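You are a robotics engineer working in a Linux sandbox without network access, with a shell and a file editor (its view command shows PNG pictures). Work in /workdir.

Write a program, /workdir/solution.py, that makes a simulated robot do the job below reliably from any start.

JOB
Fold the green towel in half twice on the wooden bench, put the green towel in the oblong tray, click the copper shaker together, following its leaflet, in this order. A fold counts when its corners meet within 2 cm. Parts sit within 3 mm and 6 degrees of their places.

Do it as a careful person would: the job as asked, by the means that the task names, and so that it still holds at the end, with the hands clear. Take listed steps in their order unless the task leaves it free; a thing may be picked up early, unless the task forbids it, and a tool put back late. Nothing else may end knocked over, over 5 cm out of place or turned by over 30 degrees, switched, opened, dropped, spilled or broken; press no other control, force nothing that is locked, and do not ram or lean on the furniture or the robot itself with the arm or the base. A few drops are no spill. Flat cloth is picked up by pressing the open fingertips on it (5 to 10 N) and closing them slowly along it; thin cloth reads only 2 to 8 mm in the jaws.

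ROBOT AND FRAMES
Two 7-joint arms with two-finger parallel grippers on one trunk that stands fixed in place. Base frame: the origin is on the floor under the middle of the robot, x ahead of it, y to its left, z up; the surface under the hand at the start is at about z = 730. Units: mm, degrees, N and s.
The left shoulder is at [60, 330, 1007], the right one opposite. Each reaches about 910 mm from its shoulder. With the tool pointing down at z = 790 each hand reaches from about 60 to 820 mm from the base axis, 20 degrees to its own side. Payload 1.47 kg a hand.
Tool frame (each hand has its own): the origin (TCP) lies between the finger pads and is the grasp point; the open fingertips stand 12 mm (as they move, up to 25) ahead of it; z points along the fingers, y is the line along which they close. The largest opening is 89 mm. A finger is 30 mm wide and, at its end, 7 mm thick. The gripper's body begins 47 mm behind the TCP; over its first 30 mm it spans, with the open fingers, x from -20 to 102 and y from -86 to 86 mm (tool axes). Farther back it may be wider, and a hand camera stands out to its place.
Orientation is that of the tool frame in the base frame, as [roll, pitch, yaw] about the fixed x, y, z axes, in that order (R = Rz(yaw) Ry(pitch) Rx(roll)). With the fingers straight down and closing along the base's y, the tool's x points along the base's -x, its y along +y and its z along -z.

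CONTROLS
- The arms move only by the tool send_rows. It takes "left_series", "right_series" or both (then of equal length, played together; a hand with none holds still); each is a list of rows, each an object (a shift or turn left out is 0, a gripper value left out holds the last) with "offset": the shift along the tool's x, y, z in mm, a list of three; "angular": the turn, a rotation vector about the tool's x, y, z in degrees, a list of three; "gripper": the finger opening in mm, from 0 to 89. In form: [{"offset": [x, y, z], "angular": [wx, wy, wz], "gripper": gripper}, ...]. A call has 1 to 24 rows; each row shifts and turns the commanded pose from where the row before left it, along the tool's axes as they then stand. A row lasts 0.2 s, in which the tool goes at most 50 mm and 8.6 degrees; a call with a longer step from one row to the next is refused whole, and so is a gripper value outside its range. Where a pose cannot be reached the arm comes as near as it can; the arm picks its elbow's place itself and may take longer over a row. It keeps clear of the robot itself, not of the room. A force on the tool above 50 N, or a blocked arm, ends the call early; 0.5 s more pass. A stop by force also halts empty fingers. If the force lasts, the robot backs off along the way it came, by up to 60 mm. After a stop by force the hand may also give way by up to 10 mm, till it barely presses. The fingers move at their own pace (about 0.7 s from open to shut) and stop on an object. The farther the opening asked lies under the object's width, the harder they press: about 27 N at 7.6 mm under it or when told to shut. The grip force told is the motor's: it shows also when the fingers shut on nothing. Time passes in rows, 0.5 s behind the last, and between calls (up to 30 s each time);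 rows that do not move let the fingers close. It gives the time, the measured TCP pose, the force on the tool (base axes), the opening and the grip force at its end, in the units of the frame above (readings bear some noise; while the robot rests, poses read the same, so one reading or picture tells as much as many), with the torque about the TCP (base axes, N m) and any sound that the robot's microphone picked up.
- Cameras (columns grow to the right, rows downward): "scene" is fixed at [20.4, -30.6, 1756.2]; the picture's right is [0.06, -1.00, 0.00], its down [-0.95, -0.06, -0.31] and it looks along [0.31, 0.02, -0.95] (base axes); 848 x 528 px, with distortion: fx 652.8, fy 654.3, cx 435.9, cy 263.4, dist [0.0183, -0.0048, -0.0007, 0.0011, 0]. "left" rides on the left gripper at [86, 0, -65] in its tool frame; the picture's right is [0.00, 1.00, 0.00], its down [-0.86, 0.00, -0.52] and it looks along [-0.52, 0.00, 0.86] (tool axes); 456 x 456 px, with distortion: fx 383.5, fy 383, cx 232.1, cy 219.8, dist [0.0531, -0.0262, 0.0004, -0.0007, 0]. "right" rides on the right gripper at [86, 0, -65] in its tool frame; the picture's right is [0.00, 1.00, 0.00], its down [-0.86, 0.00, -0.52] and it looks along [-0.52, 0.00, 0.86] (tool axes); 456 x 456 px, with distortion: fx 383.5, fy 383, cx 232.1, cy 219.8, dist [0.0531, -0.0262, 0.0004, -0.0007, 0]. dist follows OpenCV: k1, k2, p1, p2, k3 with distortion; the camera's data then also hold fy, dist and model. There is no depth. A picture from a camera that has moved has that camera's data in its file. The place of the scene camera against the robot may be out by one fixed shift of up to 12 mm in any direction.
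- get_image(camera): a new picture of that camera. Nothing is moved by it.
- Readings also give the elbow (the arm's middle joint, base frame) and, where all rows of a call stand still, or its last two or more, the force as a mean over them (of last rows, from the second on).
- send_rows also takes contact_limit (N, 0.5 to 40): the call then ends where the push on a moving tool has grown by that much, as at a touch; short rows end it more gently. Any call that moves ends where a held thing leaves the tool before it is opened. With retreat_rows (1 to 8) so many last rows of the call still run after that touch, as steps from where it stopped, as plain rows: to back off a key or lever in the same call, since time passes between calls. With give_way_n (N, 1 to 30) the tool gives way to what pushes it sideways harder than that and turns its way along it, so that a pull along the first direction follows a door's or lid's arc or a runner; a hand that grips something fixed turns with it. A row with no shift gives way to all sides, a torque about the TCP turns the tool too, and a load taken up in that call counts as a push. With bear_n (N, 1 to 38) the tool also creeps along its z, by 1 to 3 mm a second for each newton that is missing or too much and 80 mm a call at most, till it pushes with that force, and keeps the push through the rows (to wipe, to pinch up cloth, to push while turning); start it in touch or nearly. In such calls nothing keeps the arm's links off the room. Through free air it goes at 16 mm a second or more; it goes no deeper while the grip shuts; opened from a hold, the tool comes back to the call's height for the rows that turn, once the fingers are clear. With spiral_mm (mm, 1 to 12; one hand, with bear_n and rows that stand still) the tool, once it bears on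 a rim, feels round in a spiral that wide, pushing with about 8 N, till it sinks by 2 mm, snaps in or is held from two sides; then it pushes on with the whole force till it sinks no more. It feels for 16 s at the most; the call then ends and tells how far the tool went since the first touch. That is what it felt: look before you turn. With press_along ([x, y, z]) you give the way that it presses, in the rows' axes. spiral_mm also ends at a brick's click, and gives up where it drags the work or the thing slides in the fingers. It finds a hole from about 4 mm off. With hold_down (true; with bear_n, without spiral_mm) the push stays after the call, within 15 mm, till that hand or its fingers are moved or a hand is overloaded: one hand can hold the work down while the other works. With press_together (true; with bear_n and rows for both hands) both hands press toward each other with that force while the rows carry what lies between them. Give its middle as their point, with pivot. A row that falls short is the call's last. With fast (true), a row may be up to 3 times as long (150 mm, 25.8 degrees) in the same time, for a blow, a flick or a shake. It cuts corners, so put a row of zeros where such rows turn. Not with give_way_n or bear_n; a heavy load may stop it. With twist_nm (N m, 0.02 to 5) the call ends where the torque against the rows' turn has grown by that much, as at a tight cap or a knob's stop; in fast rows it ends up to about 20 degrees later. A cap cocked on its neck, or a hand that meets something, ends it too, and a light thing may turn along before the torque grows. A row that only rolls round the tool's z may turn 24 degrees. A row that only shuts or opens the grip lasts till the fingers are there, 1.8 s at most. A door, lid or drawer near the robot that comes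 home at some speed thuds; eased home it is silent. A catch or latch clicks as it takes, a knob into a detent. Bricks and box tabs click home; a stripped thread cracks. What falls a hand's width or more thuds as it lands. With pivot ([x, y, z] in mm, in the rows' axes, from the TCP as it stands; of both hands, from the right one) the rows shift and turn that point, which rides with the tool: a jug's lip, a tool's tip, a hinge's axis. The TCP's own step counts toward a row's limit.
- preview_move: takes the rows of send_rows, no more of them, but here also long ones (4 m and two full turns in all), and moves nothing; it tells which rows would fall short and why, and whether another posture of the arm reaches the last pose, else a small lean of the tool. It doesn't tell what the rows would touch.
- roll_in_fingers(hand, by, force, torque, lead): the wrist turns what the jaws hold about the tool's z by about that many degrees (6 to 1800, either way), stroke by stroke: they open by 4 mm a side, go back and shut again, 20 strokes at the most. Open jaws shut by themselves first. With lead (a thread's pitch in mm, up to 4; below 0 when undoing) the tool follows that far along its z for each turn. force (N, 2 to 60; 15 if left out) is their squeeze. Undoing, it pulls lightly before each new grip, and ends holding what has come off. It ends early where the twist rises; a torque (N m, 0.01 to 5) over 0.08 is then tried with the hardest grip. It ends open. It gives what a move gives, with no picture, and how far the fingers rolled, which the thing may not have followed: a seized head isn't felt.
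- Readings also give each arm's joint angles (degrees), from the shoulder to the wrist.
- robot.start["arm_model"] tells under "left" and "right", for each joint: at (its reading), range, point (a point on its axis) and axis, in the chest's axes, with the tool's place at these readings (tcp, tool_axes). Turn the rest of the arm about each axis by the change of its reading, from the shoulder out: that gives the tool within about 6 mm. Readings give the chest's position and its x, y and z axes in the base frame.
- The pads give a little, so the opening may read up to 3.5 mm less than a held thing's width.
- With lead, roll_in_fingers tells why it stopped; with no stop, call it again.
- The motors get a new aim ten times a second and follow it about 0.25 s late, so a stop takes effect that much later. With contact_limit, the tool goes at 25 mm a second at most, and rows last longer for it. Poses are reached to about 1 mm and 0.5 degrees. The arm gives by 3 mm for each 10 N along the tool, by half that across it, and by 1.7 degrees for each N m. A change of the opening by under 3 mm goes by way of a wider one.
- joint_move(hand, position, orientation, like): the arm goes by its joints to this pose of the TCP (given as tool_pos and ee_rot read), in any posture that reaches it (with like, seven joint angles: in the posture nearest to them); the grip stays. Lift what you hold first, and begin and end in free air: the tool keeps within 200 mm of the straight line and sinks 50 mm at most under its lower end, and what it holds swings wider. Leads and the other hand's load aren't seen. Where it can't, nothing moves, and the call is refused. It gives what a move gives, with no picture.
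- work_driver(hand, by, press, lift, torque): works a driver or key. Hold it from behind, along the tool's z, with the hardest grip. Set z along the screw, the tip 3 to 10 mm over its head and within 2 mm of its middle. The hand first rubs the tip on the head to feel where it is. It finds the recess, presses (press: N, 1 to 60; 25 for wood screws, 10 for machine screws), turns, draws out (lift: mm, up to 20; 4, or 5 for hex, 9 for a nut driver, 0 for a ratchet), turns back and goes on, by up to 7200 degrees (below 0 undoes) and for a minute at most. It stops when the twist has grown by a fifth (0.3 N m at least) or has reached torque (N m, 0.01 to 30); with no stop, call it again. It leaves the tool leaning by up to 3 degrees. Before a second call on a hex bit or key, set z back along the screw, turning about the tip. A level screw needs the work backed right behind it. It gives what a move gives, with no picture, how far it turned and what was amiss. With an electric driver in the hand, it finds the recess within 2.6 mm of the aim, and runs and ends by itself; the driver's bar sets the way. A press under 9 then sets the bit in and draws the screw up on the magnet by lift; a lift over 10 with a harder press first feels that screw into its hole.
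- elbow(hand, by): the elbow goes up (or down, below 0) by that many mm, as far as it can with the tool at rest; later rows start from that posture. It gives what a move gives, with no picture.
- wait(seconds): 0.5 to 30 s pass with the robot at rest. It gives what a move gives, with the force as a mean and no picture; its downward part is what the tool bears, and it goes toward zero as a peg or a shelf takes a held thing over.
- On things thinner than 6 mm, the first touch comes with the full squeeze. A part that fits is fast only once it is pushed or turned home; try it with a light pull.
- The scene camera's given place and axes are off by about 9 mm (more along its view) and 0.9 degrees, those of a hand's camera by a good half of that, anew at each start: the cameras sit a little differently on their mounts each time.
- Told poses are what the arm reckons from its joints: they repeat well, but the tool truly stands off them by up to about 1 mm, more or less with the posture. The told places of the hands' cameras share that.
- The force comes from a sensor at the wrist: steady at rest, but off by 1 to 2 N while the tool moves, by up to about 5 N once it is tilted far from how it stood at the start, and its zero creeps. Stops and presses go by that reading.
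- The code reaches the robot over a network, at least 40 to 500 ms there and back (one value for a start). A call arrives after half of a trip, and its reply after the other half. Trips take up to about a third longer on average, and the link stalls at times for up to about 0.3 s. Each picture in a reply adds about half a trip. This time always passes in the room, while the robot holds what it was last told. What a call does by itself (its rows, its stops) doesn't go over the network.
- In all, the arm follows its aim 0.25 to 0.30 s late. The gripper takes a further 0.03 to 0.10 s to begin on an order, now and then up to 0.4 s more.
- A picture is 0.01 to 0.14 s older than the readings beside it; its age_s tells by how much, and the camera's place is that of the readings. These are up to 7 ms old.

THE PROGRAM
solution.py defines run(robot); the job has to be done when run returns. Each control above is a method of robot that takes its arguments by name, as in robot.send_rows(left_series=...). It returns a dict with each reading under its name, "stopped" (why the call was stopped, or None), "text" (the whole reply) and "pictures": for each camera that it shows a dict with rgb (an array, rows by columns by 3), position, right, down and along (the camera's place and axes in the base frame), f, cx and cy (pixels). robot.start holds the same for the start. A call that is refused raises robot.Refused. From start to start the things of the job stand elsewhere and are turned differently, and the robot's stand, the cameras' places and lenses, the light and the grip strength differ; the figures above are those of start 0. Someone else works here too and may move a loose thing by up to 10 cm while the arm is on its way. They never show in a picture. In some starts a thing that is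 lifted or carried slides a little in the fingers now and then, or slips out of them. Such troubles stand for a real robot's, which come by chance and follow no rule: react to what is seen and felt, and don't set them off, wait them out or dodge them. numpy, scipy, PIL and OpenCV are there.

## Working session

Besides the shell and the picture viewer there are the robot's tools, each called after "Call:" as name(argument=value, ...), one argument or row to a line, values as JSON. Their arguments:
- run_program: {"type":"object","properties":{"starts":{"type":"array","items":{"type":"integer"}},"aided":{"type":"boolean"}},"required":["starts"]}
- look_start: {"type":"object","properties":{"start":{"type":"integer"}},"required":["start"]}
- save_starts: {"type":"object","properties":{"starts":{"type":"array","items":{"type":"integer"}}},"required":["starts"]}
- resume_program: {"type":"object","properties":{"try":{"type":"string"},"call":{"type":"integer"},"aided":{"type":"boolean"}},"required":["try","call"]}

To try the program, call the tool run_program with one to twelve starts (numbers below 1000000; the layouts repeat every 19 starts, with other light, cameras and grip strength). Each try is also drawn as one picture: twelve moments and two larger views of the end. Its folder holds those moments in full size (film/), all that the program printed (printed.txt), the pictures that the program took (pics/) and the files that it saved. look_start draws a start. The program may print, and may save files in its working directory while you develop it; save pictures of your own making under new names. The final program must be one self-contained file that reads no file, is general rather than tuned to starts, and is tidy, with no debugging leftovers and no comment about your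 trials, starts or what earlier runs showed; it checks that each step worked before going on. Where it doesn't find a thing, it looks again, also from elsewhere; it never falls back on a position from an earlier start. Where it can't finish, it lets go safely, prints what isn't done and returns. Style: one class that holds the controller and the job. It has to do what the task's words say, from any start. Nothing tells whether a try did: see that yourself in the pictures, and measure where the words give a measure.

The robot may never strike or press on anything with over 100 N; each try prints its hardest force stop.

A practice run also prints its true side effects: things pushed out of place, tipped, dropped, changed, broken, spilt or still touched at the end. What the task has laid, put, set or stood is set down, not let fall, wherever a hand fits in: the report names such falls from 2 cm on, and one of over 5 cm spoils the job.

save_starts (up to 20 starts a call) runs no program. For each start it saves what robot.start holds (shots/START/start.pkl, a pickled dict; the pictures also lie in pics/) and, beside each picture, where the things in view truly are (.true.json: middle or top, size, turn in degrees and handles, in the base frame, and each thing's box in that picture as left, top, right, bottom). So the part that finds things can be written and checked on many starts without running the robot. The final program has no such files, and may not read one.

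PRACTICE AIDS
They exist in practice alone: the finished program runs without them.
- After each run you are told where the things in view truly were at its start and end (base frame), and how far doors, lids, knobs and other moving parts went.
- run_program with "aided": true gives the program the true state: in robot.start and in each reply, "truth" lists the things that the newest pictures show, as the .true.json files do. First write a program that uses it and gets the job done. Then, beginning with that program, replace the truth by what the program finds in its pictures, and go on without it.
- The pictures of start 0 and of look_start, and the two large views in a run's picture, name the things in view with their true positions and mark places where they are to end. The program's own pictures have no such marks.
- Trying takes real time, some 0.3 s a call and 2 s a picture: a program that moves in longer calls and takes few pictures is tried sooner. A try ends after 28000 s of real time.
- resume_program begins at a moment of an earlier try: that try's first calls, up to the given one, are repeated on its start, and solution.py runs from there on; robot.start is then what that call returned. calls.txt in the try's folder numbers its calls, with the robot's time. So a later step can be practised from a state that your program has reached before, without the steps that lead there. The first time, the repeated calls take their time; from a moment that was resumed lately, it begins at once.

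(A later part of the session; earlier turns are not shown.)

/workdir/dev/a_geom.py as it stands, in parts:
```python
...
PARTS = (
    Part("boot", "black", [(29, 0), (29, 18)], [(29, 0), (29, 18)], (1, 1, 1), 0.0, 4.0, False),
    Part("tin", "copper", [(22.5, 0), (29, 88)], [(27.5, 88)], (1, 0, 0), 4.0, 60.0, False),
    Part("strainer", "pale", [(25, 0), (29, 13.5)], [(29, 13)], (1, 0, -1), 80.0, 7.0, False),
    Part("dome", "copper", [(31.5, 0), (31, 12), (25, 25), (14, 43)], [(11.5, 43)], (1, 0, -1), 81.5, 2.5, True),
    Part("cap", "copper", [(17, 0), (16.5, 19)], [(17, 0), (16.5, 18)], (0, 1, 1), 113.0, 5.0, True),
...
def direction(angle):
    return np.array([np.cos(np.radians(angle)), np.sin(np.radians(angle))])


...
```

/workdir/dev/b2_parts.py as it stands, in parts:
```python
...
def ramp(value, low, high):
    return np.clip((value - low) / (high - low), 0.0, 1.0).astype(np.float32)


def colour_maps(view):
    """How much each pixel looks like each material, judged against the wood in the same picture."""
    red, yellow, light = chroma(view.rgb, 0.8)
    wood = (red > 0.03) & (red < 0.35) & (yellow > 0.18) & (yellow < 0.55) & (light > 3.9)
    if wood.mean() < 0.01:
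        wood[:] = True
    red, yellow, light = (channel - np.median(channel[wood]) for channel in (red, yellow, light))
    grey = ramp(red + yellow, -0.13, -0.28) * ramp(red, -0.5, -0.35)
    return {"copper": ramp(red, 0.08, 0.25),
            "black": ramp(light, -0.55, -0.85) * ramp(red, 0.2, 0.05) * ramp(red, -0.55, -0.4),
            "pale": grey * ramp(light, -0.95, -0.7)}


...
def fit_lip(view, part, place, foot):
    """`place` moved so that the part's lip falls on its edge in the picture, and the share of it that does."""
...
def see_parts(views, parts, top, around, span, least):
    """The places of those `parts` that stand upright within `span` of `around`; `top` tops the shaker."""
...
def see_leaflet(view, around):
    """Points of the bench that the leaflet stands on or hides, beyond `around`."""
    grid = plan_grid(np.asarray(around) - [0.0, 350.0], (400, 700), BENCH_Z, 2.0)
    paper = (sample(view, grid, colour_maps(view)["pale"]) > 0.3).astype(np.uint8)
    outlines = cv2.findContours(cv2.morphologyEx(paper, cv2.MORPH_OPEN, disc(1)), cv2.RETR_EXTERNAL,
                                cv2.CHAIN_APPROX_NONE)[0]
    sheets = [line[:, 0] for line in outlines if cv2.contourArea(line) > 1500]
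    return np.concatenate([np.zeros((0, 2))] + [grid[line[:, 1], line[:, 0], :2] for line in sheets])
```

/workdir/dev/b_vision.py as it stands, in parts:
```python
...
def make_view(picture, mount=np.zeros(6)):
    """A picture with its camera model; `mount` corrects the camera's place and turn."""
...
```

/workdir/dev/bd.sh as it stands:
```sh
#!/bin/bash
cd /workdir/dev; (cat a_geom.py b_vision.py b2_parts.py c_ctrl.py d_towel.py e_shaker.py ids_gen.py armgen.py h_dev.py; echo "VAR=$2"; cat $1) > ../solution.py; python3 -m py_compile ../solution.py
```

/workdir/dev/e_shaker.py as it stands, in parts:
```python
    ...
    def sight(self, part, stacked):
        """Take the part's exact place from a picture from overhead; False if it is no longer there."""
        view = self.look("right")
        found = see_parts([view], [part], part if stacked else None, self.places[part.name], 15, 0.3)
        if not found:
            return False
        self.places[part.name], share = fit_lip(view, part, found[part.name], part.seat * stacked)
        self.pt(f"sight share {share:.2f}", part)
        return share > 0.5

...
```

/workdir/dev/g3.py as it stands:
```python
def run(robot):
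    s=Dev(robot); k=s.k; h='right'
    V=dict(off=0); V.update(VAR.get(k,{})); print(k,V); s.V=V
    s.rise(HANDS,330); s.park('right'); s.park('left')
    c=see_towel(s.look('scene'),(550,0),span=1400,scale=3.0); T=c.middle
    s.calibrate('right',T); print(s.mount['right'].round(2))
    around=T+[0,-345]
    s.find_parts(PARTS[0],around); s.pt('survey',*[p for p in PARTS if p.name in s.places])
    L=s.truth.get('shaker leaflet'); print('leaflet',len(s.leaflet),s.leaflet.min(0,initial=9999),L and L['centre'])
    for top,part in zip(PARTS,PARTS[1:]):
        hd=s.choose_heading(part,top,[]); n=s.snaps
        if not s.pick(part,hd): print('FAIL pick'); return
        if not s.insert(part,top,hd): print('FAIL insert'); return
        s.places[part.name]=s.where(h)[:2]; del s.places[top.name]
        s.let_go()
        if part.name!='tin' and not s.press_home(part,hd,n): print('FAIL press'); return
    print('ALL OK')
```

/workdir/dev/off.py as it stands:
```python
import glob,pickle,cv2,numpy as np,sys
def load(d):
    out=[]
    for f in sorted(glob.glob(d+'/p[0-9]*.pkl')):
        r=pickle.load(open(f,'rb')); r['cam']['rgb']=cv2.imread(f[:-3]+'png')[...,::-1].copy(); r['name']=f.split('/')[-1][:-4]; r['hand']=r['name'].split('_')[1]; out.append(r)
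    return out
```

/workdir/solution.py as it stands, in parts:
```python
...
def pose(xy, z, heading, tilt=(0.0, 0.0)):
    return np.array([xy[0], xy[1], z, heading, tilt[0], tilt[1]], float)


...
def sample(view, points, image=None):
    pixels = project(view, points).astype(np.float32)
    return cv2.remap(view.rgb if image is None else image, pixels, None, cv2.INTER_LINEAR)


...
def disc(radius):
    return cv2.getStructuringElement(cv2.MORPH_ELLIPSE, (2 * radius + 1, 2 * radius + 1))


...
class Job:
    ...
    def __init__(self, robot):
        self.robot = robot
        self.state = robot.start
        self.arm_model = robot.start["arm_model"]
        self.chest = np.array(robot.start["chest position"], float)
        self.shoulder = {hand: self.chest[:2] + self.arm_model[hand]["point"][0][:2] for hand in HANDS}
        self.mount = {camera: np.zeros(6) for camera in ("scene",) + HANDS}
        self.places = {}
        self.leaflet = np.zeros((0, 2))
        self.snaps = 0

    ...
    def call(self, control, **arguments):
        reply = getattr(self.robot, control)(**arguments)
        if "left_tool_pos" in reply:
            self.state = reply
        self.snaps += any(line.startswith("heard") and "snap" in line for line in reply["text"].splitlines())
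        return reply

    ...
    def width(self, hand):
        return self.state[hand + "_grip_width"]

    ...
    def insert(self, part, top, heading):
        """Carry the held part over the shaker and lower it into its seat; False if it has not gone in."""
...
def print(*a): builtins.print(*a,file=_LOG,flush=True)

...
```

Call:
run_program(
  starts=[3,6,8,11,13,17],
  aided=true,
)

```text
start 3: the program crashed; ended at 29 s after 15 calls; force stops 0; side effects: none; picture: runs/022_start3/film.png
truly, at the start (base frame, mm): green towel middle [616.0, -54.0, 731.0], its own corners [[773.0, 161.0, 731.0], [473.0, 163.0, 731.0], [466.0, -259.0, 731.0], [765.0, -261.0, 732.0]], 100% lying open; wooden bench top [699.0, -351.0, 730.0], turned 90.0 degrees; tray top [644.0, 276.0, 734.0], turned -91.0 degrees; shaker boot middle [609.0, -368.0, 739.0], turned -37.0 degrees; shaker tin middle [680.0, -458.0, 774.0], turned 104.0 degrees; strainer middle [471.0, -418.0, 737.0], turned 136.0 degrees; shaker dome middle [703.0, -371.0, 751.0], turned 80.0 degrees; shaker cap middle [550.0, -462.0, 739.0], turned 114.0 degrees; blue box right front ear middle [463.0, -604.0, 731.0], turned to -0.0 degrees (shut 90.0, open 0.0); blue box inner wall middle [578.0, -551.0, 731.0], turned to 0.0 degrees (shut 90.0, open 0.0); blue box wall top middle [578.0, -578.0, 731.0], turned to -0.0 degrees (shut 90.0, open 0.0)
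truly, at the end (base frame, mm): green towel middle [616.0, -54.0, 731.0], its own corners [[773.0, 161.0, 731.0], [473.0, 163.0, 731.0], [466.0, -259.0, 731.0], [765.0, -261.0, 732.0]], 100% lying open; wooden bench top [699.0, -351.0, 730.0], turned 90.0 degrees; tray top [644.0, 276.0, 734.0], turned -91.0 degrees; shaker boot middle [609.0, -368.0, 739.0], turned -37.0 degrees; shaker tin middle [680.0, -458.0, 774.0], turned 104.0 degrees; strainer middle [471.0, -418.0, 737.0], turned 136.0 degrees; shaker dome middle [703.0, -371.0, 751.0], turned 80.0 degrees; shaker cap middle [550.0, -462.0, 739.0], turned 114.0 degrees; shaker leaflet middle [883.0, -246.0, 863.0], turned -91.0 degrees; ring handle middle [555.0, 480.0, 760.0], turned 90.0 degrees; blue box inner wall middle [578.0, -551.0, 731.0], turned to 0.0 degrees (shut 90.0, open 0.0); brandy middle [762.0, -529.0, 739.0], turned -90.0 degrees; blue box wall top middle [578.0, -578.0, 731.0], turned to -0.0 degrees (shut 90.0, open 0.0)
truly, parts that move: blue box right front ear turns from 90 (shut) to 0 (open) degrees: -0 at the start, -0 to -0 on the way, -0 at the end; blue box inner wall turns from 90 (shut) to 0 (open) degrees: 0 at the start, 0 to 0 on the way, 0 at the end; blue box wall top turns from 90 (shut) to 0 (open) degrees: -0 at the start, -0 to -0 on the way, -0 at the end; blue box front wall turns from 90 (shut) to 0 (open) degrees: -0 at the start, -0 to -0 on the way, -0 at the end; blue box right side turns from 90 (shut) to 0 (open) degrees: 0 at the start, 0 to 0 on the way, 0 at the end; blue box left front ear turns from 90 (shut) to 0 (open) degrees: -0 at the start, -0 to -0 on the way, -0 at the end
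Traceback (most recent call last):
  File "solution.py", line 750, in run
    s.find_parts(PARTS[0],around); s.pt('survey',*[p for p in PARTS if p.name in s.places])
    ~~~~~~~~~~~~^^^^^^^^^^^^^^^^^
  File "solution.py", line 576, in find_parts
    self.places = {**see_parts(views, wanted, top, spot, 330, 0.5), **self.places}
                     ~~~~~~~~~^^^^^^^^^^^^^^^^^^^^^^^^^^^^^^^^^^^^
  File "solution.py", line 352, in see_parts
    DBG(part.name, places[np.argmax(scores)], scores.max())
    ^^^
NameError: name 'DBG' is not defined

start 6: the program crashed; ended at 35 s after 15 calls; force stops 0; side effects: none; picture: runs/022_start6/film.png
truly, at the start (base frame, mm): green towel middle [421.0, 38.0, 731.0], its own corners [[579.0, 252.0, 731.0], [279.0, 256.0, 731.0], [270.0, -167.0, 731.0], [569.0, -170.0, 732.0]], 100% lying open; wooden bench top [499.0, -251.0, 730.0], turned 90.0 degrees; tray top [390.0, 373.0, 734.0], turned -92.0 degrees; shaker boot middle [387.0, -353.0, 739.0], turned 180.0 degrees; shaker tin middle [287.0, -370.0, 774.0], turned 55.0 degrees; strainer middle [227.0, -257.0, 737.0], turned 58.0 degrees; shaker dome middle [480.0, -324.0, 751.0], turned -130.0 degrees; shaker cap middle [328.0, -254.0, 739.0], turned 73.0 degrees; blue box inner wall middle [378.0, -451.0, 731.0], turned to 0.0 degrees (shut 90.0, open 0.0); blue box wall top middle [378.0, -478.0, 731.0], turned to -0.0 degrees (shut 90.0, open 0.0); blue box front wall middle [378.0, -505.0, 731.0], turned to -0.0 degrees (shut 90.0, open 0.0); blue box right front ear middle [263.0, -504.0, 731.0], turned to -0.0 degrees (shut 90.0, open 0.0); blue box left front ear middle [494.0, -504.0, 731.0], turned to -0.0 degrees (shut 90.0, open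 0.0); brandy middle [562.0, -430.0, 739.0], turned -90.0 degrees; blue box middle [378.0, -616.0, 731.0], turned -180.0 degrees; curacao middle [562.0, -535.0, 739.0], turned -90.0 degrees
truly, at the end (base frame, mm): green towel middle [421.0, 38.0, 731.0], its own corners [[579.0, 252.0, 731.0], [279.0, 256.0, 731.0], [270.0, -167.0, 731.0], [569.0, -170.0, 732.0]], 100% lying open; wooden bench top [499.0, -251.0, 730.0], turned 90.0 degrees; tray top [390.0, 373.0, 734.0], turned -92.0 degrees; shaker boot middle [387.0, -353.0, 739.0], turned 180.0 degrees; shaker tin middle [287.0, -370.0, 774.0], turned 55.0 degrees; strainer middle [227.0, -257.0, 737.0], turned 58.0 degrees; shaker dome middle [480.0, -324.0, 751.0], turned -130.0 degrees; shaker cap middle [328.0, -254.0, 739.0], turned 73.0 degrees; ring handle middle [355.0, 580.0, 760.0], turned 90.0 degrees; oblong tray middle [390.0, 373.0, 740.0], turned -92.0 degrees; green shot cup middle [440.0, 580.0, 758.0], turned 90.0 degrees; cover ring middle [355.0, 655.0, 736.0], turned 90.0 degrees; blue shot cup middle [440.0, 655.0, 758.0], turned 90.0 degrees; yellow shot cup middle [520.0, 580.0, 758.0], turned 90.0 degrees; shaker leaflet middle [678.0, -150.0, 863.0], turned -91.0 degrees; blue box inner wall middle [378.0, -451.0, 731.0], turned to 0.0 degrees (shut 90.0, open 0.0)
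truly, parts that move: blue box inner wall turns from 90 (shut) to 0 (open) degrees: 0 at the start, 0 to 0 on the way, 0 at the end; blue box wall top turns from 90 (shut) to 0 (open) degrees: -0 at the start, -0 to -0 on the way, -0 at the end; blue box front wall turns from 90 (shut) to 0 (open) degrees: -0 at the start, -0 to -0 on the way, -0 at the end; blue box right front ear turns from 90 (shut) to 0 (open) degrees: -0 at the start, -0 to -0 on the way, -0 at the end; blue box left front ear turns from 90 (shut) to 0 (open) degrees: -0 at the start, -0 to -0 on the way, -0 at the end; blue box right side turns from 90 (shut) to 0 (open) degrees: 0 at the start, 0 to 0 on the way, 0 at the end; blue box left side turns from 90 (shut) to 0 (open) degrees: 0 at the start, 0 to 0 on the way, 0 at the end
Traceback (most recent call last):
  File "solution.py", line 750, in run
    s.find_parts(PARTS[0],around); s.pt('survey',*[p for p in PARTS if p.name in s.places])
    ~~~~~~~~~~~~^^^^^^^^^^^^^^^^^
  File "solution.py", line 576, in find_parts
    self.places = {**see_parts(views, wanted, top, spot, 330, 0.5), **self.places}
                     ~~~~~~~~~^^^^^^^^^^^^^^^^^^^^^^^^^^^^^^^^^^^^
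  File "solution.py", line 352, in see_parts
    DBG(part.name, places[np.argmax(scores)], scores.max())
    ^^^
NameError: name 'DBG' is not defined

start 8: the program crashed; ended at 31 s after 16 calls; force stops 0; side effects: none; picture: runs/022_start8/film.png
truly, at the start (base frame, mm): green towel middle [605.0, -71.0, 731.0], its own corners [[763.0, 144.0, 731.0], [462.0, 147.0, 731.0], [454.0, -276.0, 731.0], [754.0, -279.0, 732.0]], 100% lying open; wooden bench top [699.0, -351.0, 730.0], turned 90.0 degrees; shaker boot middle [582.0, -407.0, 739.0], turned -4.0 degrees; shaker tin middle [494.0, -433.0, 774.0], turned 82.0 degrees; strainer middle [498.0, -350.0, 737.0], turned -172.0 degrees; shaker dome middle [674.0, -408.0, 751.0], turned 83.0 degrees; shaker cap middle [574.0, -480.0, 739.0], turned -71.0 degrees; blue box right front ear middle [463.0, -604.0, 731.0], turned to -0.0 degrees (shut 90.0, open 0.0); blue box inner wall middle [578.0, -551.0, 731.0], turned to 0.0 degrees (shut 90.0, open 0.0); blue box wall top middle [578.0, -578.0, 731.0], turned to -0.0 degrees (shut 90.0, open 0.0); blue box front wall middle [578.0, -605.0, 731.0], turned to -0.0 degrees (shut 90.0, open 0.0); blue box right side middle [463.0, -716.0, 731.0], turned to 0.0 degrees (shut 90.0, open 0.0); oblong tray middle [581.0, 280.0, 740.0], turned -90.0 degrees; blue box middle [578.0, -716.0, 731.0], turned -180.0 degrees; blue box left front ear middle [694.0, -604.0, 731.0], turned to -0.0 degrees (shut 90.0, open 0.0); brandy middle [762.0, -529.0, 739.0], turned -90.0 degrees
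truly, at the end (base frame, mm): green towel middle [605.0, -71.0, 731.0], its own corners [[763.0, 144.0, 731.0], [462.0, 147.0, 731.0], [454.0, -276.0, 731.0], [754.0, -279.0, 732.0]], 100% lying open; wooden bench top [699.0, -351.0, 730.0], turned 90.0 degrees; tray top [581.0, 280.0, 734.0], turned -90.0 degrees; shaker boot middle [582.0, -407.0, 739.0], turned -4.0 degrees; shaker tin middle [494.0, -433.0, 774.0], turned 82.0 degrees; strainer middle [498.0, -350.0, 737.0], turned -172.0 degrees; shaker dome middle [674.0, -408.0, 751.0], turned 83.0 degrees; shaker cap middle [574.0, -480.0, 739.0], turned -71.0 degrees; ring handle middle [555.0, 480.0, 760.0], turned 90.0 degrees; shaker leaflet middle [896.0, -304.0, 863.0], turned -90.0 degrees; cover ring middle [555.0, 555.0, 736.0], turned 90.0 degrees; foot collar middle [555.0, 630.0, 745.0], turned 90.0 degrees; blue box inner wall middle [578.0, -551.0, 731.0], turned to 0.0 degrees (shut 90.0, open 0.0); green shot cup middle [640.0, 480.0, 758.0], turned 90.0 degrees
truly, parts that move: blue box right front ear turns from 90 (shut) to 0 (open) degrees: -0 at the start, -0 to -0 on the way, -0 at the end; blue box inner wall turns from 90 (shut) to 0 (open) degrees: 0 at the start, 0 to 0 on the way, 0 at the end; blue box wall top turns from 90 (shut) to 0 (open) degrees: -0 at the start, -0 to -0 on the way, -0 at the end; blue box front wall turns from 90 (shut) to 0 (open) degrees: -0 at the start, -0 to -0 on the way, -0 at the end; blue box right side turns from 90 (shut) to 0 (open) degrees: 0 at the start, 0 to 0 on the way, 0 at the end; blue box left front ear turns from 90 (shut) to 0 (open) degrees: -0 at the start, -0 to -0 on the way, -0 at the end
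Traceback (most recent call last):
  File "solution.py", line 750, in run
    s.find_parts(PARTS[0],around); s.pt('survey',*[p for p in PARTS if p.name in s.places])
    ~~~~~~~~~~~~^^^^^^^^^^^^^^^^^
  File "solution.py", line 576, in find_parts
    self.places = {**see_parts(views, wanted, top, spot, 330, 0.5), **self.places}
                     ~~~~~~~~~^^^^^^^^^^^^^^^^^^^^^^^^^^^^^^^^^^^^
  File "solution.py", line 352, in see_parts
    DBG(part.name, places[np.argmax(scores)], scores.max())
    ^^^
NameError: name 'DBG' is not defined

start 11: the program crashed; ended at 31 s after 16 calls; force stops 0; side effects: none; picture: runs/022_start11/film.png
truly, at the start (base frame, mm): green towel middle [455.0, 79.0, 731.0], its own corners [[613.0, 294.0, 731.0], [312.0, 297.0, 731.0], [304.0, -126.0, 731.0], [604.0, -129.0, 732.0]], 100% lying open; wooden bench top [549.0, -201.0, 730.0], turned 90.0 degrees; tray top [468.0, 415.0, 734.0], turned -89.0 degrees; shaker boot middle [399.0, -235.0, 739.0], turned 20.0 degrees; shaker tin middle [576.0, -190.0, 774.0], turned -179.0 degrees; strainer middle [301.0, -185.0, 737.0], turned -153.0 degrees; shaker dome middle [519.0, -306.0, 751.0], turned 52.0 degrees; shaker cap middle [339.0, -308.0, 739.0], turned 168.0 degrees; shaker leaflet middle [750.0, -113.0, 863.0], turned -90.0 degrees; blue box inner wall middle [428.0, -401.0, 731.0], turned to 0.0 degrees (shut 90.0, open 0.0); blue box wall top middle [428.0, -428.0, 731.0], turned to -0.0 degrees (shut 90.0, open 0.0); blue box front wall middle [428.0, -455.0, 731.0], turned to -0.0 degrees (shut 90.0, open 0.0); blue box right front ear middle [313.0, -454.0, 731.0], turned to -0.0 degrees (shut 90.0, open 0.0); brandy middle [612.0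, -380.0, 739.0], turned -90.0 degrees; blue box left front ear middle [544.0, -454.0, 731.0], turned to -0.0 degrees (shut 90.0, open 0.0); oblong tray middle [468.0, 415.0, 740.0], turned -89.0 degrees
truly, at the end (base frame, mm): green towel middle [455.0, 79.0, 731.0], its own corners [[613.0, 294.0, 731.0], [312.0, 297.0, 731.0], [304.0, -126.0, 731.0], [604.0, -129.0, 732.0]], 100% lying open; wooden bench top [549.0, -201.0, 730.0], turned 90.0 degrees; tray top [468.0, 415.0, 734.0], turned -89.0 degrees; shaker boot middle [399.0, -235.0, 739.0], turned 20.0 degrees; shaker tin middle [576.0, -190.0, 774.0], turned -179.0 degrees; strainer middle [301.0, -185.0, 737.0], turned -153.0 degrees; shaker dome middle [519.0, -306.0, 751.0], turned 52.0 degrees; shaker cap middle [339.0, -308.0, 739.0], turned 168.0 degrees; oblong tray middle [468.0, 415.0, 740.0], turned -89.0 degrees; blue box inner wall middle [428.0, -401.0, 731.0], turned to 0.0 degrees (shut 90.0, open 0.0); blue box wall top middle [428.0, -428.0, 731.0], turned to -0.0 degrees (shut 90.0, open 0.0); yellow shot cup middle [570.0, 630.0, 758.0], turned 90.0 degrees; shaker leaflet middle [750.0, -113.0, 863.0], turned -90.0 degrees; blue box front wall middle [428.0, -455.0, 731.0], turned to -0.0 degrees (shut 90.0, open 0.0); brandy middle [612.0, -380.0, 739.0], turned -90.0 degrees; blue box right front ear middle [313.0, -454.0, 731.0], turned to -0.0 degrees (shut 90.0, open 0.0)
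truly, parts that move: blue box inner wall turns from 90 (shut) to 0 (open) degrees: 0 at the start, 0 to 0 on the way, 0 at the end; blue box wall top turns from 90 (shut) to 0 (open) degrees: -0 at the start, -0 to -0 on the way, -0 at the end; blue box front wall turns from 90 (shut) to 0 (open) degrees: -0 at the start, -0 to -0 on the way, -0 at the end; blue box right front ear turns from 90 (shut) to 0 (open) degrees: -0 at the start, -0 to -0 on the way, -0 at the end; blue box left front ear turns from 90 (shut) to 0 (open) degrees: -0 at the start, -0 to -0 on the way, -0 at the end; blue box right side turns from 90 (shut) to 0 (open) degrees: 0 at the start, 0 to 0 on the way, 0 at the end; blue box right back ear turns from 90 (shut) to 0 (open) degrees: 0 at the start, 0 to 0 on the way, 0 at the end; blue box back wall turns from 90 (shut) to 0 (open) degrees: -0 at the start, -0 to -0 on the way, -0 at the end
Traceback (most recent call last):
  File "solution.py", line 750, in run
    s.find_parts(PARTS[0],around); s.pt('survey',*[p for p in PARTS if p.name in s.places])
    ~~~~~~~~~~~~^^^^^^^^^^^^^^^^^
  File "solution.py", line 576, in find_parts
    self.places = {**see_parts(views, wanted, top, spot, 330, 0.5), **self.places}
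                     ~~~~~~~~~^^^^^^^^^^^^^^^^^^^^^^^^^^^^^^^^^^^^
  File "solution.py", line 352, in see_parts
    DBG(part.name, places[np.argmax(scores)], scores.max())
    ^^^
NameError: name 'DBG' is not defined

start 13: the program crashed; ended at 28 s after 16 calls; force stops 0; side effects: none; picture: runs/022_start13/film.png
truly, at the start (base frame, mm): green towel middle [610.0, -12.0, 731.0], its own corners [[770.0, 201.0, 731.0], [470.0, 207.0, 731.0], [457.0, -215.0, 731.0], [757.0, -221.0, 732.0]], 100% lying open; wooden bench top [699.0, -301.0, 730.0], turned 90.0 degrees; tray top [557.0, 325.0, 734.0], turned -92.0 degrees; shaker boot middle [616.0, -306.0, 739.0], turned -133.0 degrees; shaker tin middle [642.0, -427.0, 774.0], turned -113.0 degrees; strainer middle [518.0, -366.0, 737.0], turned -82.0 degrees; shaker dome middle [738.0, -314.0, 751.0], turned 172.0 degrees; shaker cap middle [448.0, -403.0, 739.0], turned 95.0 degrees; blue box inner wall middle [578.0, -501.0, 731.0], turned to 0.0 degrees (shut 90.0, open 0.0); blue box right front ear middle [463.0, -554.0, 731.0], turned to -0.0 degrees (shut 90.0, open 0.0); blue box wall top middle [578.0, -528.0, 731.0], turned to -0.0 degrees (shut 90.0, open 0.0); blue box front wall middle [578.0, -555.0, 731.0], turned to -0.0 degrees (shut 90.0, open 0.0); blue box right side middle [463.0, -666.0, 731.0], turned to 0.0 degrees (shut 90.0, open 0.0)
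truly, at the end (base frame, mm): green towel middle [610.0, -12.0, 731.0], its own corners [[770.0, 201.0, 731.0], [470.0, 207.0, 731.0], [457.0, -215.0, 731.0], [757.0, -221.0, 732.0]], 100% lying open; wooden bench top [699.0, -301.0, 730.0], turned 90.0 degrees; tray top [557.0, 325.0, 734.0], turned -92.0 degrees; shaker boot middle [616.0, -306.0, 739.0], turned -133.0 degrees; shaker tin middle [642.0, -427.0, 774.0], turned -113.0 degrees; strainer middle [518.0, -366.0, 737.0], turned -82.0 degrees; shaker dome middle [738.0, -314.0, 751.0], turned 172.0 degrees; shaker cap middle [448.0, -403.0, 739.0], turned 95.0 degrees; ring handle middle [555.0, 530.0, 760.0], turned 90.0 degrees; shaker leaflet middle [902.0, -220.0, 863.0], turned -90.0 degrees; cover ring middle [555.0, 605.0, 736.0], turned 90.0 degrees; blue box inner wall middle [578.0, -501.0, 731.0], turned to 0.0 degrees (shut 90.0, open 0.0); oblong tray middle [557.0, 325.0, 740.0], turned -92.0 degrees; brandy middle [762.0, -479.0, 739.0], turned -90.0 degrees; blue box wall top middle [578.0, -528.0, 731.0], turned to -0.0 degrees (shut 90.0, open 0.0)
truly, parts that move: blue box inner wall turns from 90 (shut) to 0 (open) degrees: 0 at the start, 0 to 0 on the way, 0 at the end; blue box right front ear turns from 90 (shut) to 0 (open) degrees: -0 at the start, -0 to -0 on the way, -0 at the end; blue box wall top turns from 90 (shut) to 0 (open) degrees: -0 at the start, -0 to -0 on the way, -0 at the end; blue box front wall turns from 90 (shut) to 0 (open) degrees: -0 at the start, -0 to -0 on the way, -0 at the end; blue box right side turns from 90 (shut) to 0 (open) degrees: 0 at the start, 0 to 0 on the way, 0 at the end; blue box left front ear turns from 90 (shut) to 0 (open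) degrees: -0 at the start, -0 to -0 on the way, -0 at the end
Traceback (most recent call last):
  File "solution.py", line 750, in run
    s.find_parts(PARTS[0],around); s.pt('survey',*[p for p in PARTS if p.name in s.places])
    ~~~~~~~~~~~~^^^^^^^^^^^^^^^^^
  File "solution.py", line 576, in find_parts
    self.places = {**see_parts(views, wanted, top, spot, 330, 0.5), **self.places}
                     ~~~~~~~~~^^^^^^^^^^^^^^^^^^^^^^^^^^^^^^^^^^^^
  File "solution.py", line 352, in see_parts
    DBG(part.name, places[np.argmax(scores)], scores.max())
    ^^^
NameError: name 'DBG' is not defined

start 17: the program crashed; ended at 31 s after 16 calls; force stops 0; side effects: none; picture: runs/022_start17/film.png
truly, at the start (base frame, mm): green towel middle [568.0, -44.0, 731.0], its own corners [[721.0, 174.0, 731.0], [421.0, 170.0, 731.0], [422.0, -253.0, 731.0], [722.0, -248.0, 732.0]], 100% lying open; wooden bench top [699.0, -301.0, 730.0], turned 90.0 degrees; tray top [625.0, 328.0, 734.0], turned -89.0 degrees; shaker boot middle [447.0, -424.0, 739.0], turned -21.0 degrees; shaker tin middle [736.0, -310.0, 774.0], turned 73.0 degrees; strainer middle [454.0, -289.0, 737.0], turned -71.0 degrees; shaker dome middle [568.0, -296.0, 751.0], turned -158.0 degrees; shaker cap middle [533.0, -380.0, 739.0], turned 162.0 degrees; blue box right front ear middle [462.0, -554.0, 731.0], turned to -0.0 degrees (shut 90.0, open 0.0); blue box inner wall middle [578.0, -501.0, 731.0], turned to 0.0 degrees (shut 90.0, open 0.0); blue box wall top middle [578.0, -528.0, 731.0], turned to -0.0 degrees (shut 90.0, open 0.0); blue box front wall middle [578.0, -556.0, 731.0], turned to -0.0 degrees (shut 90.0, open 0.0); oblong tray middle [625.0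, 328.0, 740.0], turned -89.0 degrees; blue box right side middle [462.0, -666.0, 731.0], turned to 0.0 degrees (shut 90.0, open 0.0); blue box left front ear middle [694.0, -554.0, 731.0], turned to -0.0 degrees (shut 90.0, open 0.0); blue box middle [578.0, -666.0, 731.0], turned 180.0 degrees
truly, at the end (base frame, mm): green towel middle [568.0, -44.0, 731.0], its own corners [[721.0, 174.0, 731.0], [421.0, 170.0, 731.0], [422.0, -253.0, 731.0], [722.0, -248.0, 732.0]], 100% lying open; wooden bench top [699.0, -301.0, 730.0], turned 90.0 degrees; tray top [625.0, 328.0, 734.0], turned -89.0 degrees; shaker boot middle [447.0, -424.0, 739.0], turned -21.0 degrees; shaker tin middle [736.0, -310.0, 774.0], turned 73.0 degrees; strainer middle [454.0, -289.0, 737.0], turned -71.0 degrees; shaker dome middle [568.0, -296.0, 751.0], turned -158.0 degrees; shaker cap middle [533.0, -380.0, 739.0], turned 162.0 degrees; ring handle middle [555.0, 530.0, 760.0], turned 90.0 degrees; blue box inner wall middle [578.0, -501.0, 731.0], turned to 0.0 degrees (shut 90.0, open 0.0); blue box wall top middle [578.0, -528.0, 731.0], turned to -0.0 degrees (shut 90.0, open 0.0); cover ring middle [555.0, 605.0, 736.0], turned 90.0 degrees; blue box front wall middle [578.0, -556.0, 731.0], turned to -0.0 degrees (shut 90.0, open 0.0); blue box right front ear middle [462.0, -554.0, 731.0], turned to -0.0 degrees (shut 90.0, open 0.0); shaker leaflet middle [902.0, -220.0, 863.0], turned -90.0 degrees; brandy middle [762.0, -480.0, 739.0], turned -90.0 degrees
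truly, parts that move: blue box right front ear turns from 90 (shut) to 0 (open) degrees: -0 at the start, -0 to -0 on the way, -0 at the end; blue box inner wall turns from 90 (shut) to 0 (open) degrees: 0 at the start, 0 to 0 on the way, 0 at the end; blue box wall top turns from 90 (shut) to 0 (open) degrees: -0 at the start, -0 to -0 on the way, -0 at the end; blue box front wall turns from 90 (shut) to 0 (open) degrees: -0 at the start, -0 to -0 on the way, -0 at the end; blue box right side turns from 90 (shut) to 0 (open) degrees: 0 at the start, 0 to 0 on the way, 0 at the end; blue box left front ear turns from 90 (shut) to 0 (open) degrees: -0 at the start, -0 to -0 on the way, -0 at the end
Traceback (most recent call last):
  File "solution.py", line 750, in run
    s.find_parts(PARTS[0],around); s.pt('survey',*[p for p in PARTS if p.name in s.places])
    ~~~~~~~~~~~~^^^^^^^^^^^^^^^^^
  File "solution.py", line 576, in find_parts
    self.places = {**see_parts(views, wanted, top, spot, 330, 0.5), **self.places}
                     ~~~~~~~~~^^^^^^^^^^^^^^^^^^^^^^^^^^^^^^^^^^^^
  File "solution.py", line 352, in see_parts
    DBG(part.name, places[np.argmax(scores)], scores.max())
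    ^^^
NameError: name 'DBG' is not defined
```

```bash
cd /workdir/dev && cat >> h_dev.py <<'E'
    def pt(s,tag,*ps):
        o=[]
        for p in ps:
            t=s.truth.get(NAMES[p.name])
            if t: o.append(f"{p.name} {[int(x) for x in t['centre'][:2]+t['foot_top_z']]} t{t['tilt']}"+(f" err{(s.places[p.name]-t['centre'][:2]).round(1).tolist()}" if tag[:2] in('si','su') else ''))
        print('  parts',tag,' | '.join(o))
    V={}
    def bias(s,part): return s.V.get('off',0)*direction(s.k*47+PARTS.index(part)*100)
def DBG(*a): print('   dbg',*[np.round(x,2) if not isinstance(x,str) else x for x in a])
NAMES=dict(boot='shaker boot',tin='shaker tin',strainer='strainer',dome='shaker dome',cap='shaker cap')
FF=0.8; TWIST=0
E
cat > lint.py <<'E'
import ast,sys,builtins,symtable
src=open(sys.argv[1]).read(); t=ast.parse(src); top=symtable.symtable(src,'s','exec')
G={s.get_name() for s in top.get_symbols() if s.is_assigned() or s.is_imported()}|set(dir(builtins)); used=set()
def walk(tb):
    for s in tb.get_symbols():
        if s.is_referenced() and (s.is_global() or tb is top):
            used.add(s.get_name())
            if s.get_name() not in G: print('UNDEFINED',s.get_name(),'in',tb.get_name())
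    for c in tb.get_children(): walk(c)
walk(top)
A={n.name for n in ast.walk(t) if isinstance(n,ast.FunctionDef)}|{n.attr for n in ast.walk(t) if isinstance(n,ast.Attribute) and isinstance(n.ctx,ast.Store)}|{x.id for c in t.body if isinstance(c,ast.ClassDef) for n in c.body if isinstance(n,ast.Assign) for x in n.targets}
U=set()
for n in ast.walk(t):
    if isinstance(n,ast.Attribute):
        U.add(n.attr)
        if isinstance(n.value,ast.Name) and n.value.id in('self','s','job') and n.attr not in A: print('NO ATTR',n.attr,n.lineno)
if len(sys.argv)>2:
    print('unused',[g for g in G-set(dir(builtins))-used],[n.name for c in t.body if isinstance(c,ast.ClassDef) for n in c.body if isinstance(n,ast.FunctionDef) and n.name not in U])
E
echo 'python3 lint.py ../solution.py' >> bd.sh; ./bd.sh g3.py "{13:dict(off=2),17:dict(off=3),6:dict(off=2.5)}"
cat > t5.py <<'E'
import sys,time,glob; sys.path.insert(0,'/workdir/dev')
from off import load
exec(''.join(open('/workdir/dev/'+f).read() for f in('a_geom.py','b_vision.py','b2_parts.py')))
NAMES=dict(boot='shaker boot',tin='shaker tin',strainer='strainer',dome='shaker dome',cap='shaker cap')
for d in sorted(glob.glob('/workdir/runs/'+sys.argv[1]+'*')):
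    R=[r for r in load(d) if 'find_parts' in r['tag']][:3]; T=R[-1]['truth']; o=[]
    def DBG(n,p,sc): o.append(f"{n[0]} {(p-T[NAMES[n]]['centre'][:2]).round().astype(int).tolist()} {sc:.2f}")
    V=[make_view(r['cam'],r['mount']) for r in R]; a=np.array(T['green towel']['centre'][:2])+[0,-345]; t=time.time()
    see_parts(V,PARTS,PARTS[0],a,330,.5); L=see_leaflet(V[1],a); l=T['shaker leaflet']['centre']
    print(d[-7:],' | '.join(o),f'{time.time()-t:.1f}s leaf',len(L),L.min(0,initial=9999).round(),l[0]-96,l[1]-210)
E
python3 t5.py 022
```

```text
start11 b [-1, 2] 0.99 | t [-1, -1] 0.98 | s [-2, 0] 0.90 | d [-1, 1] 0.95 | c [-1, 0] 0.81 3.4s leaf 1164 [ 455. -512.] 654.0 -323.0
start13 b [0, 0] 0.97 | t [1, 1] 0.97 | s [2, 0] 0.99 | d [1, -1] 0.94 | c [3, 1] 0.95 3.0s leaf 1112 [ 610. -445.] 806.0 -430.0
start17 b [1, -1] 1.00 | t [0, -1] 1.00 | s [0, -1] 0.86 | d [0, -3] 0.86 | c [2, 0] 0.99 3.1s leaf 831 [ 568. -433.] 806.0 -430.0
_start3 b [1, 2] 0.99 | t [-1, 2] 0.92 | s [1, 1] 0.92 | d [0, 2] 0.96 | c [0, 0] 0.97 3.3s leaf 1275 [ 616. -709.] 787.0 -456.0
_start6 b [1, 1] 1.00 | t [-1, 0] 0.92 | s [-1, -2] 0.86 | d [-2, 2] 0.95 | c [0, 1] 0.90 4.3s leaf 1018 [ 421. -363.] 582.0 -360.0
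_start8 b [2, 0] 1.00 | t [0, -1] 0.83 | s [2, 0] 0.95 | d [0, 1] 0.96 | c [1, 1] 0.98 3.0s leaf 1122 [ 605. -530.] 800.0 -514.0
```

```bash
cd /workdir/dev && cat > t6.py <<'E'
import sys,time,glob; sys.path.insert(0,'/workdir/dev')
from off import load
exec(''.join(open('/workdir/dev/'+f).read() for f in('a_geom.py','b_vision.py','b2_parts.py')))
ims=[]
for d in sorted(glob.glob('/workdir/runs/022*'))[:4]:
    r=[r for r in load(d) if 'find_parts' in r['tag']][1]; v=make_view(r['cam'],r['mount']); c=colour_maps(v)
    ims.append(np.vstack([v.rgb[...,::-1],(np.dstack([c['black'],c['pale'],c['copper']])*255).astype(np.uint8)]))
cv2.imwrite('/workdir/my/a.png',cv2.resize(np.hstack(ims),None,fx=.75,fy=.75,interpolation=cv2.INTER_AREA))
E
python3 t6.py
```

```text
(no output)
```

View /workdir/my/a.png

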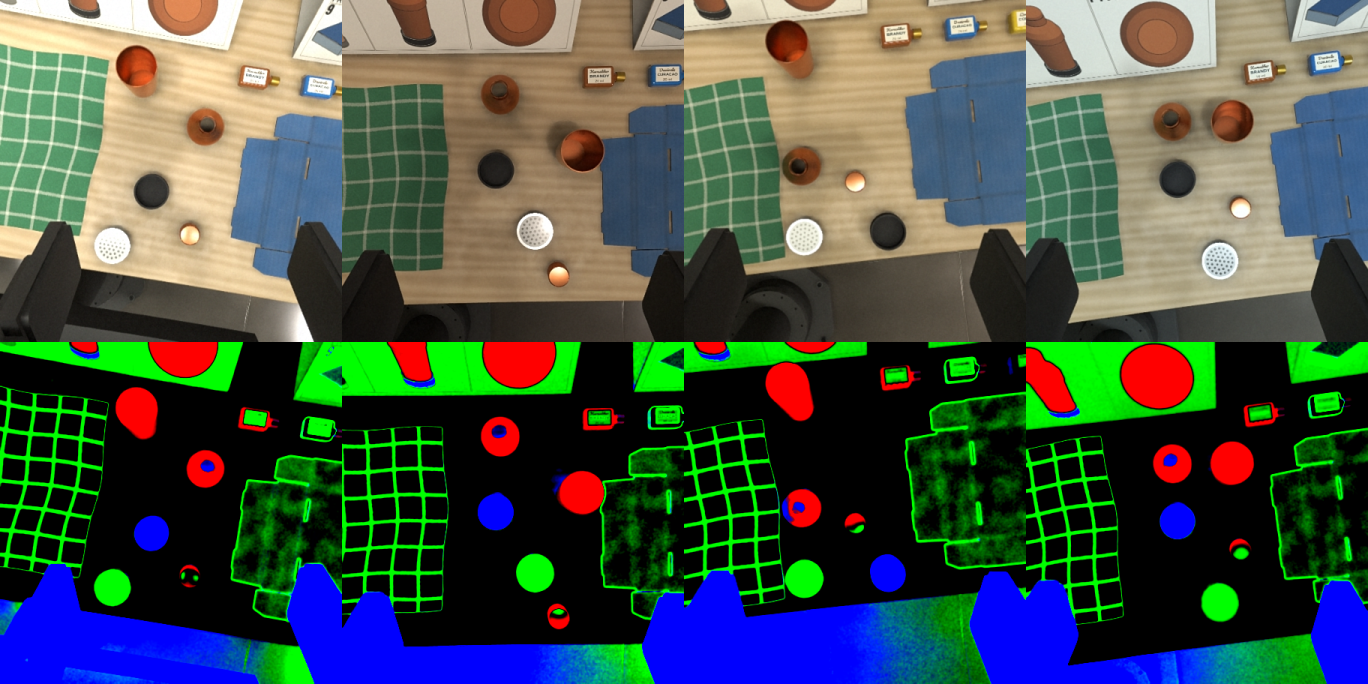

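```bash
cd /workdir/dev && python3 - <<'E'
def sub(f,*prs):
    s=open(f).read()
    for a,b in zip(prs[::2],prs[1::2]):
        assert a in s,(f,a); s=s.replace(a,b)
    open(f,'w').write(s)
open('ed.py','w').write('''def sub(f,*prs):
    s=open(f).read()
    for a,b in zip(prs[::2],prs[1::2]):
        assert a in s,(f,a); s=s.replace(a,b)
    open(f,'w').write(s)
''')
sub('b2_parts.py','''ramp(red + yellow, -0.13, -0.28) * ramp(red, -0.5, -0.35)''','''ramp(red + yellow, -0.13, -0.28) * ramp(red, -0.38, -0.3)''',
'''            "pale": grey''','''            "dyed": ramp(red, -0.3, -0.38),
            "pale": grey''',
'''    paper = (sample(view, grid, colour_maps(view)["pale"]) > 0.3).astype(np.uint8)
''','''    colours = colour_maps(view)
    paper = (sample(view, grid, colours["pale"] - cv2.dilate(colours["dyed"], disc(5))) > 0.3).astype(np.uint8)
''')
sub('e_shaker.py','''15, 0.3)
        if not found:
            return False
        self.places[part.name], share = fit_lip(view, part, found[part.name], part.seat * stacked)
''','''15, 0.6)
        self.places[part.name], share = fit_lip(view, part, (found or self.places)[part.name], part.seat * stacked)
''','return share > 0.5','return share > (0.45 if found else 0.6)')
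E
python3 t5.py 022
cat > mock.py <<'E'
"""Crude stand-in robot: integrates rows, replays saved pictures nearest in pose. Only to catch exceptions."""
import sys,runpy,pickle,numpy as np,os,glob
from scipy.spatial.transform import Rotation as R
sys.path.insert(0,'/workdir/dev'); from off import load
class Robot:
    class Refused(Exception): pass
    def __init__(s,k,dirs):
        s.start=pickle.load(open(f'/workdir/shots/{k}/start.pkl','rb')); s.P=[r for d in dirs for r in load(d)]
        s.s={a:b for a,b in s.start.items() if a not in('pictures','arm_model')}; s.s.update(stopped=None,text='',truth=list(s.P[-1]['truth'].values())); s.n=0; s.i=0
    def r(s):
        s.n+=1; assert s.n<3000; return dict(s.s)
    def send_rows(s,**a):
        L={len(v) for k,v in a.items() if k.endswith('series')}; assert len(L)==1 and 0<max(L)<=24,L
        for h in('left','right'):
            for row in a.get(h+'_series',[]):
                assert np.linalg.norm(row['offset'])<=50 and np.linalg.norm(row['angular'])<=8.6 and 0<=row.get('gripper',0)<=89,row
                q=R.from_euler('xyz',s.s[h+'_ee_rot'],degrees=True)
                s.s[h+'_tool_pos']=(s.s[h+'_tool_pos']+q.apply(row['offset'])).tolist(); s.s[h+'_ee_rot']=(q*R.from_rotvec(row['angular'],degrees=True)).as_euler('xyz',degrees=True).tolist()
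                if 'gripper' in row: g=row['gripper']; s.s[h+'_grip_width']={46:57,51:63,22:33,0:4}.get(g,g)
        return s.r()
    def joint_move(s,hand,position,orientation,like=None):
        s.s[hand+'_tool_pos']=position; s.s[hand+'_ee_rot']=orientation; return s.r()
    def wait(s,seconds): return s.r()
    def get_image(s,camera):
        C=[(i,r) for i,r in enumerate(s.P) if r['hand']==camera]
        def d(x):
            i,r=x; pen=0.01*((i-s.i-1)%1000)
            if camera=='scene': return pen
            t=r['state']; return pen+np.linalg.norm(np.subtract(t[camera+'_tool_pos'],s.s[camera+'_tool_pos']))+100*(R.from_euler('xyz',t[camera+'_ee_rot'],degrees=True).inv()*R.from_euler('xyz',s.s[camera+'_ee_rot'],degrees=True)).magnitude()
        if not C: return dict(s.r(),pictures={camera:s.start['pictures'][camera]})
        s.i,r=min(C,key=d); s.s['truth']=list(r['truth'].values())
        return dict(s.r(),pictures={camera:r['cam']})
os.makedirs('/tmp/mock',exist_ok=True); os.chdir('/tmp/mock')
k=sys.argv[1]; rb=Robot(k,[f'/workdir/runs/{x}_start{k}' for x in sys.argv[2:]])
runpy.run_path('/workdir/solution.py')['run'](rb); print('mock calls',rb.n)
E
sed 's/if not s.pick(part,hd): print(.FAIL pick.); return/s.sight=lambda *a:Job.sight(s,*a) or True; s.pick(part,hd)/; s/; return$//' g3.py > /tmp/g3m.py; ./bd.sh /tmp/g3m.py "{}"; python3 mock.py 3 022; grep -c . /tmp/mock/log.txt; tail -2 /tmp/mock/log.txt | cut -c1-200; ./bd.sh g3.py "{13:dict(off=2),17:dict(off=3),6:dict(off=2.5)}"
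```

```text
start11 b [-1, 2] 0.99 | t [-1, -1] 0.98 | s [-2, 0] 0.90 | d [-1, 1] 0.95 | c [-1, 0] 0.81 2.5s leaf 474 [ 655. -332.] 654.0 -323.0
start13 b [0, 0] 0.97 | t [1, 1] 0.97 | s [2, 0] 0.99 | d [1, -1] 0.94 | c [3, 1] 0.95 3.1s leaf 545 [ 808. -445.] 806.0 -430.0
start17 b [1, -1] 1.00 | t [0, -1] 1.00 | s [0, -1] 0.86 | d [0, -3] 0.86 | c [2, 0] 0.99 2.9s leaf 344 [ 810. -433.] 806.0 -430.0
_start3 b [1, 2] 0.99 | t [-1, 2] 0.92 | s [1, 1] 0.92 | d [0, 2] 0.96 | c [0, 0] 0.97 2.9s leaf 640 [ 786. -465.] 787.0 -456.0
_start6 b [1, 1] 1.00 | t [-1, 0] 0.92 | s [-1, -2] 0.86 | d [-2, 2] 0.95 | c [0, 1] 0.90 3.0s leaf 532 [ 579. -363.] 582.0 -360.0
_start8 b [2, 0] 1.00 | t [0, -1] 0.83 | s [2, 0] 0.95 | d [0, 1] 0.96 | c [1, 1] 0.98 2.4s leaf 576 [ 803. -530.] 800.0 -514.0
mock calls 90
205
FAIL press
ALL OK
```

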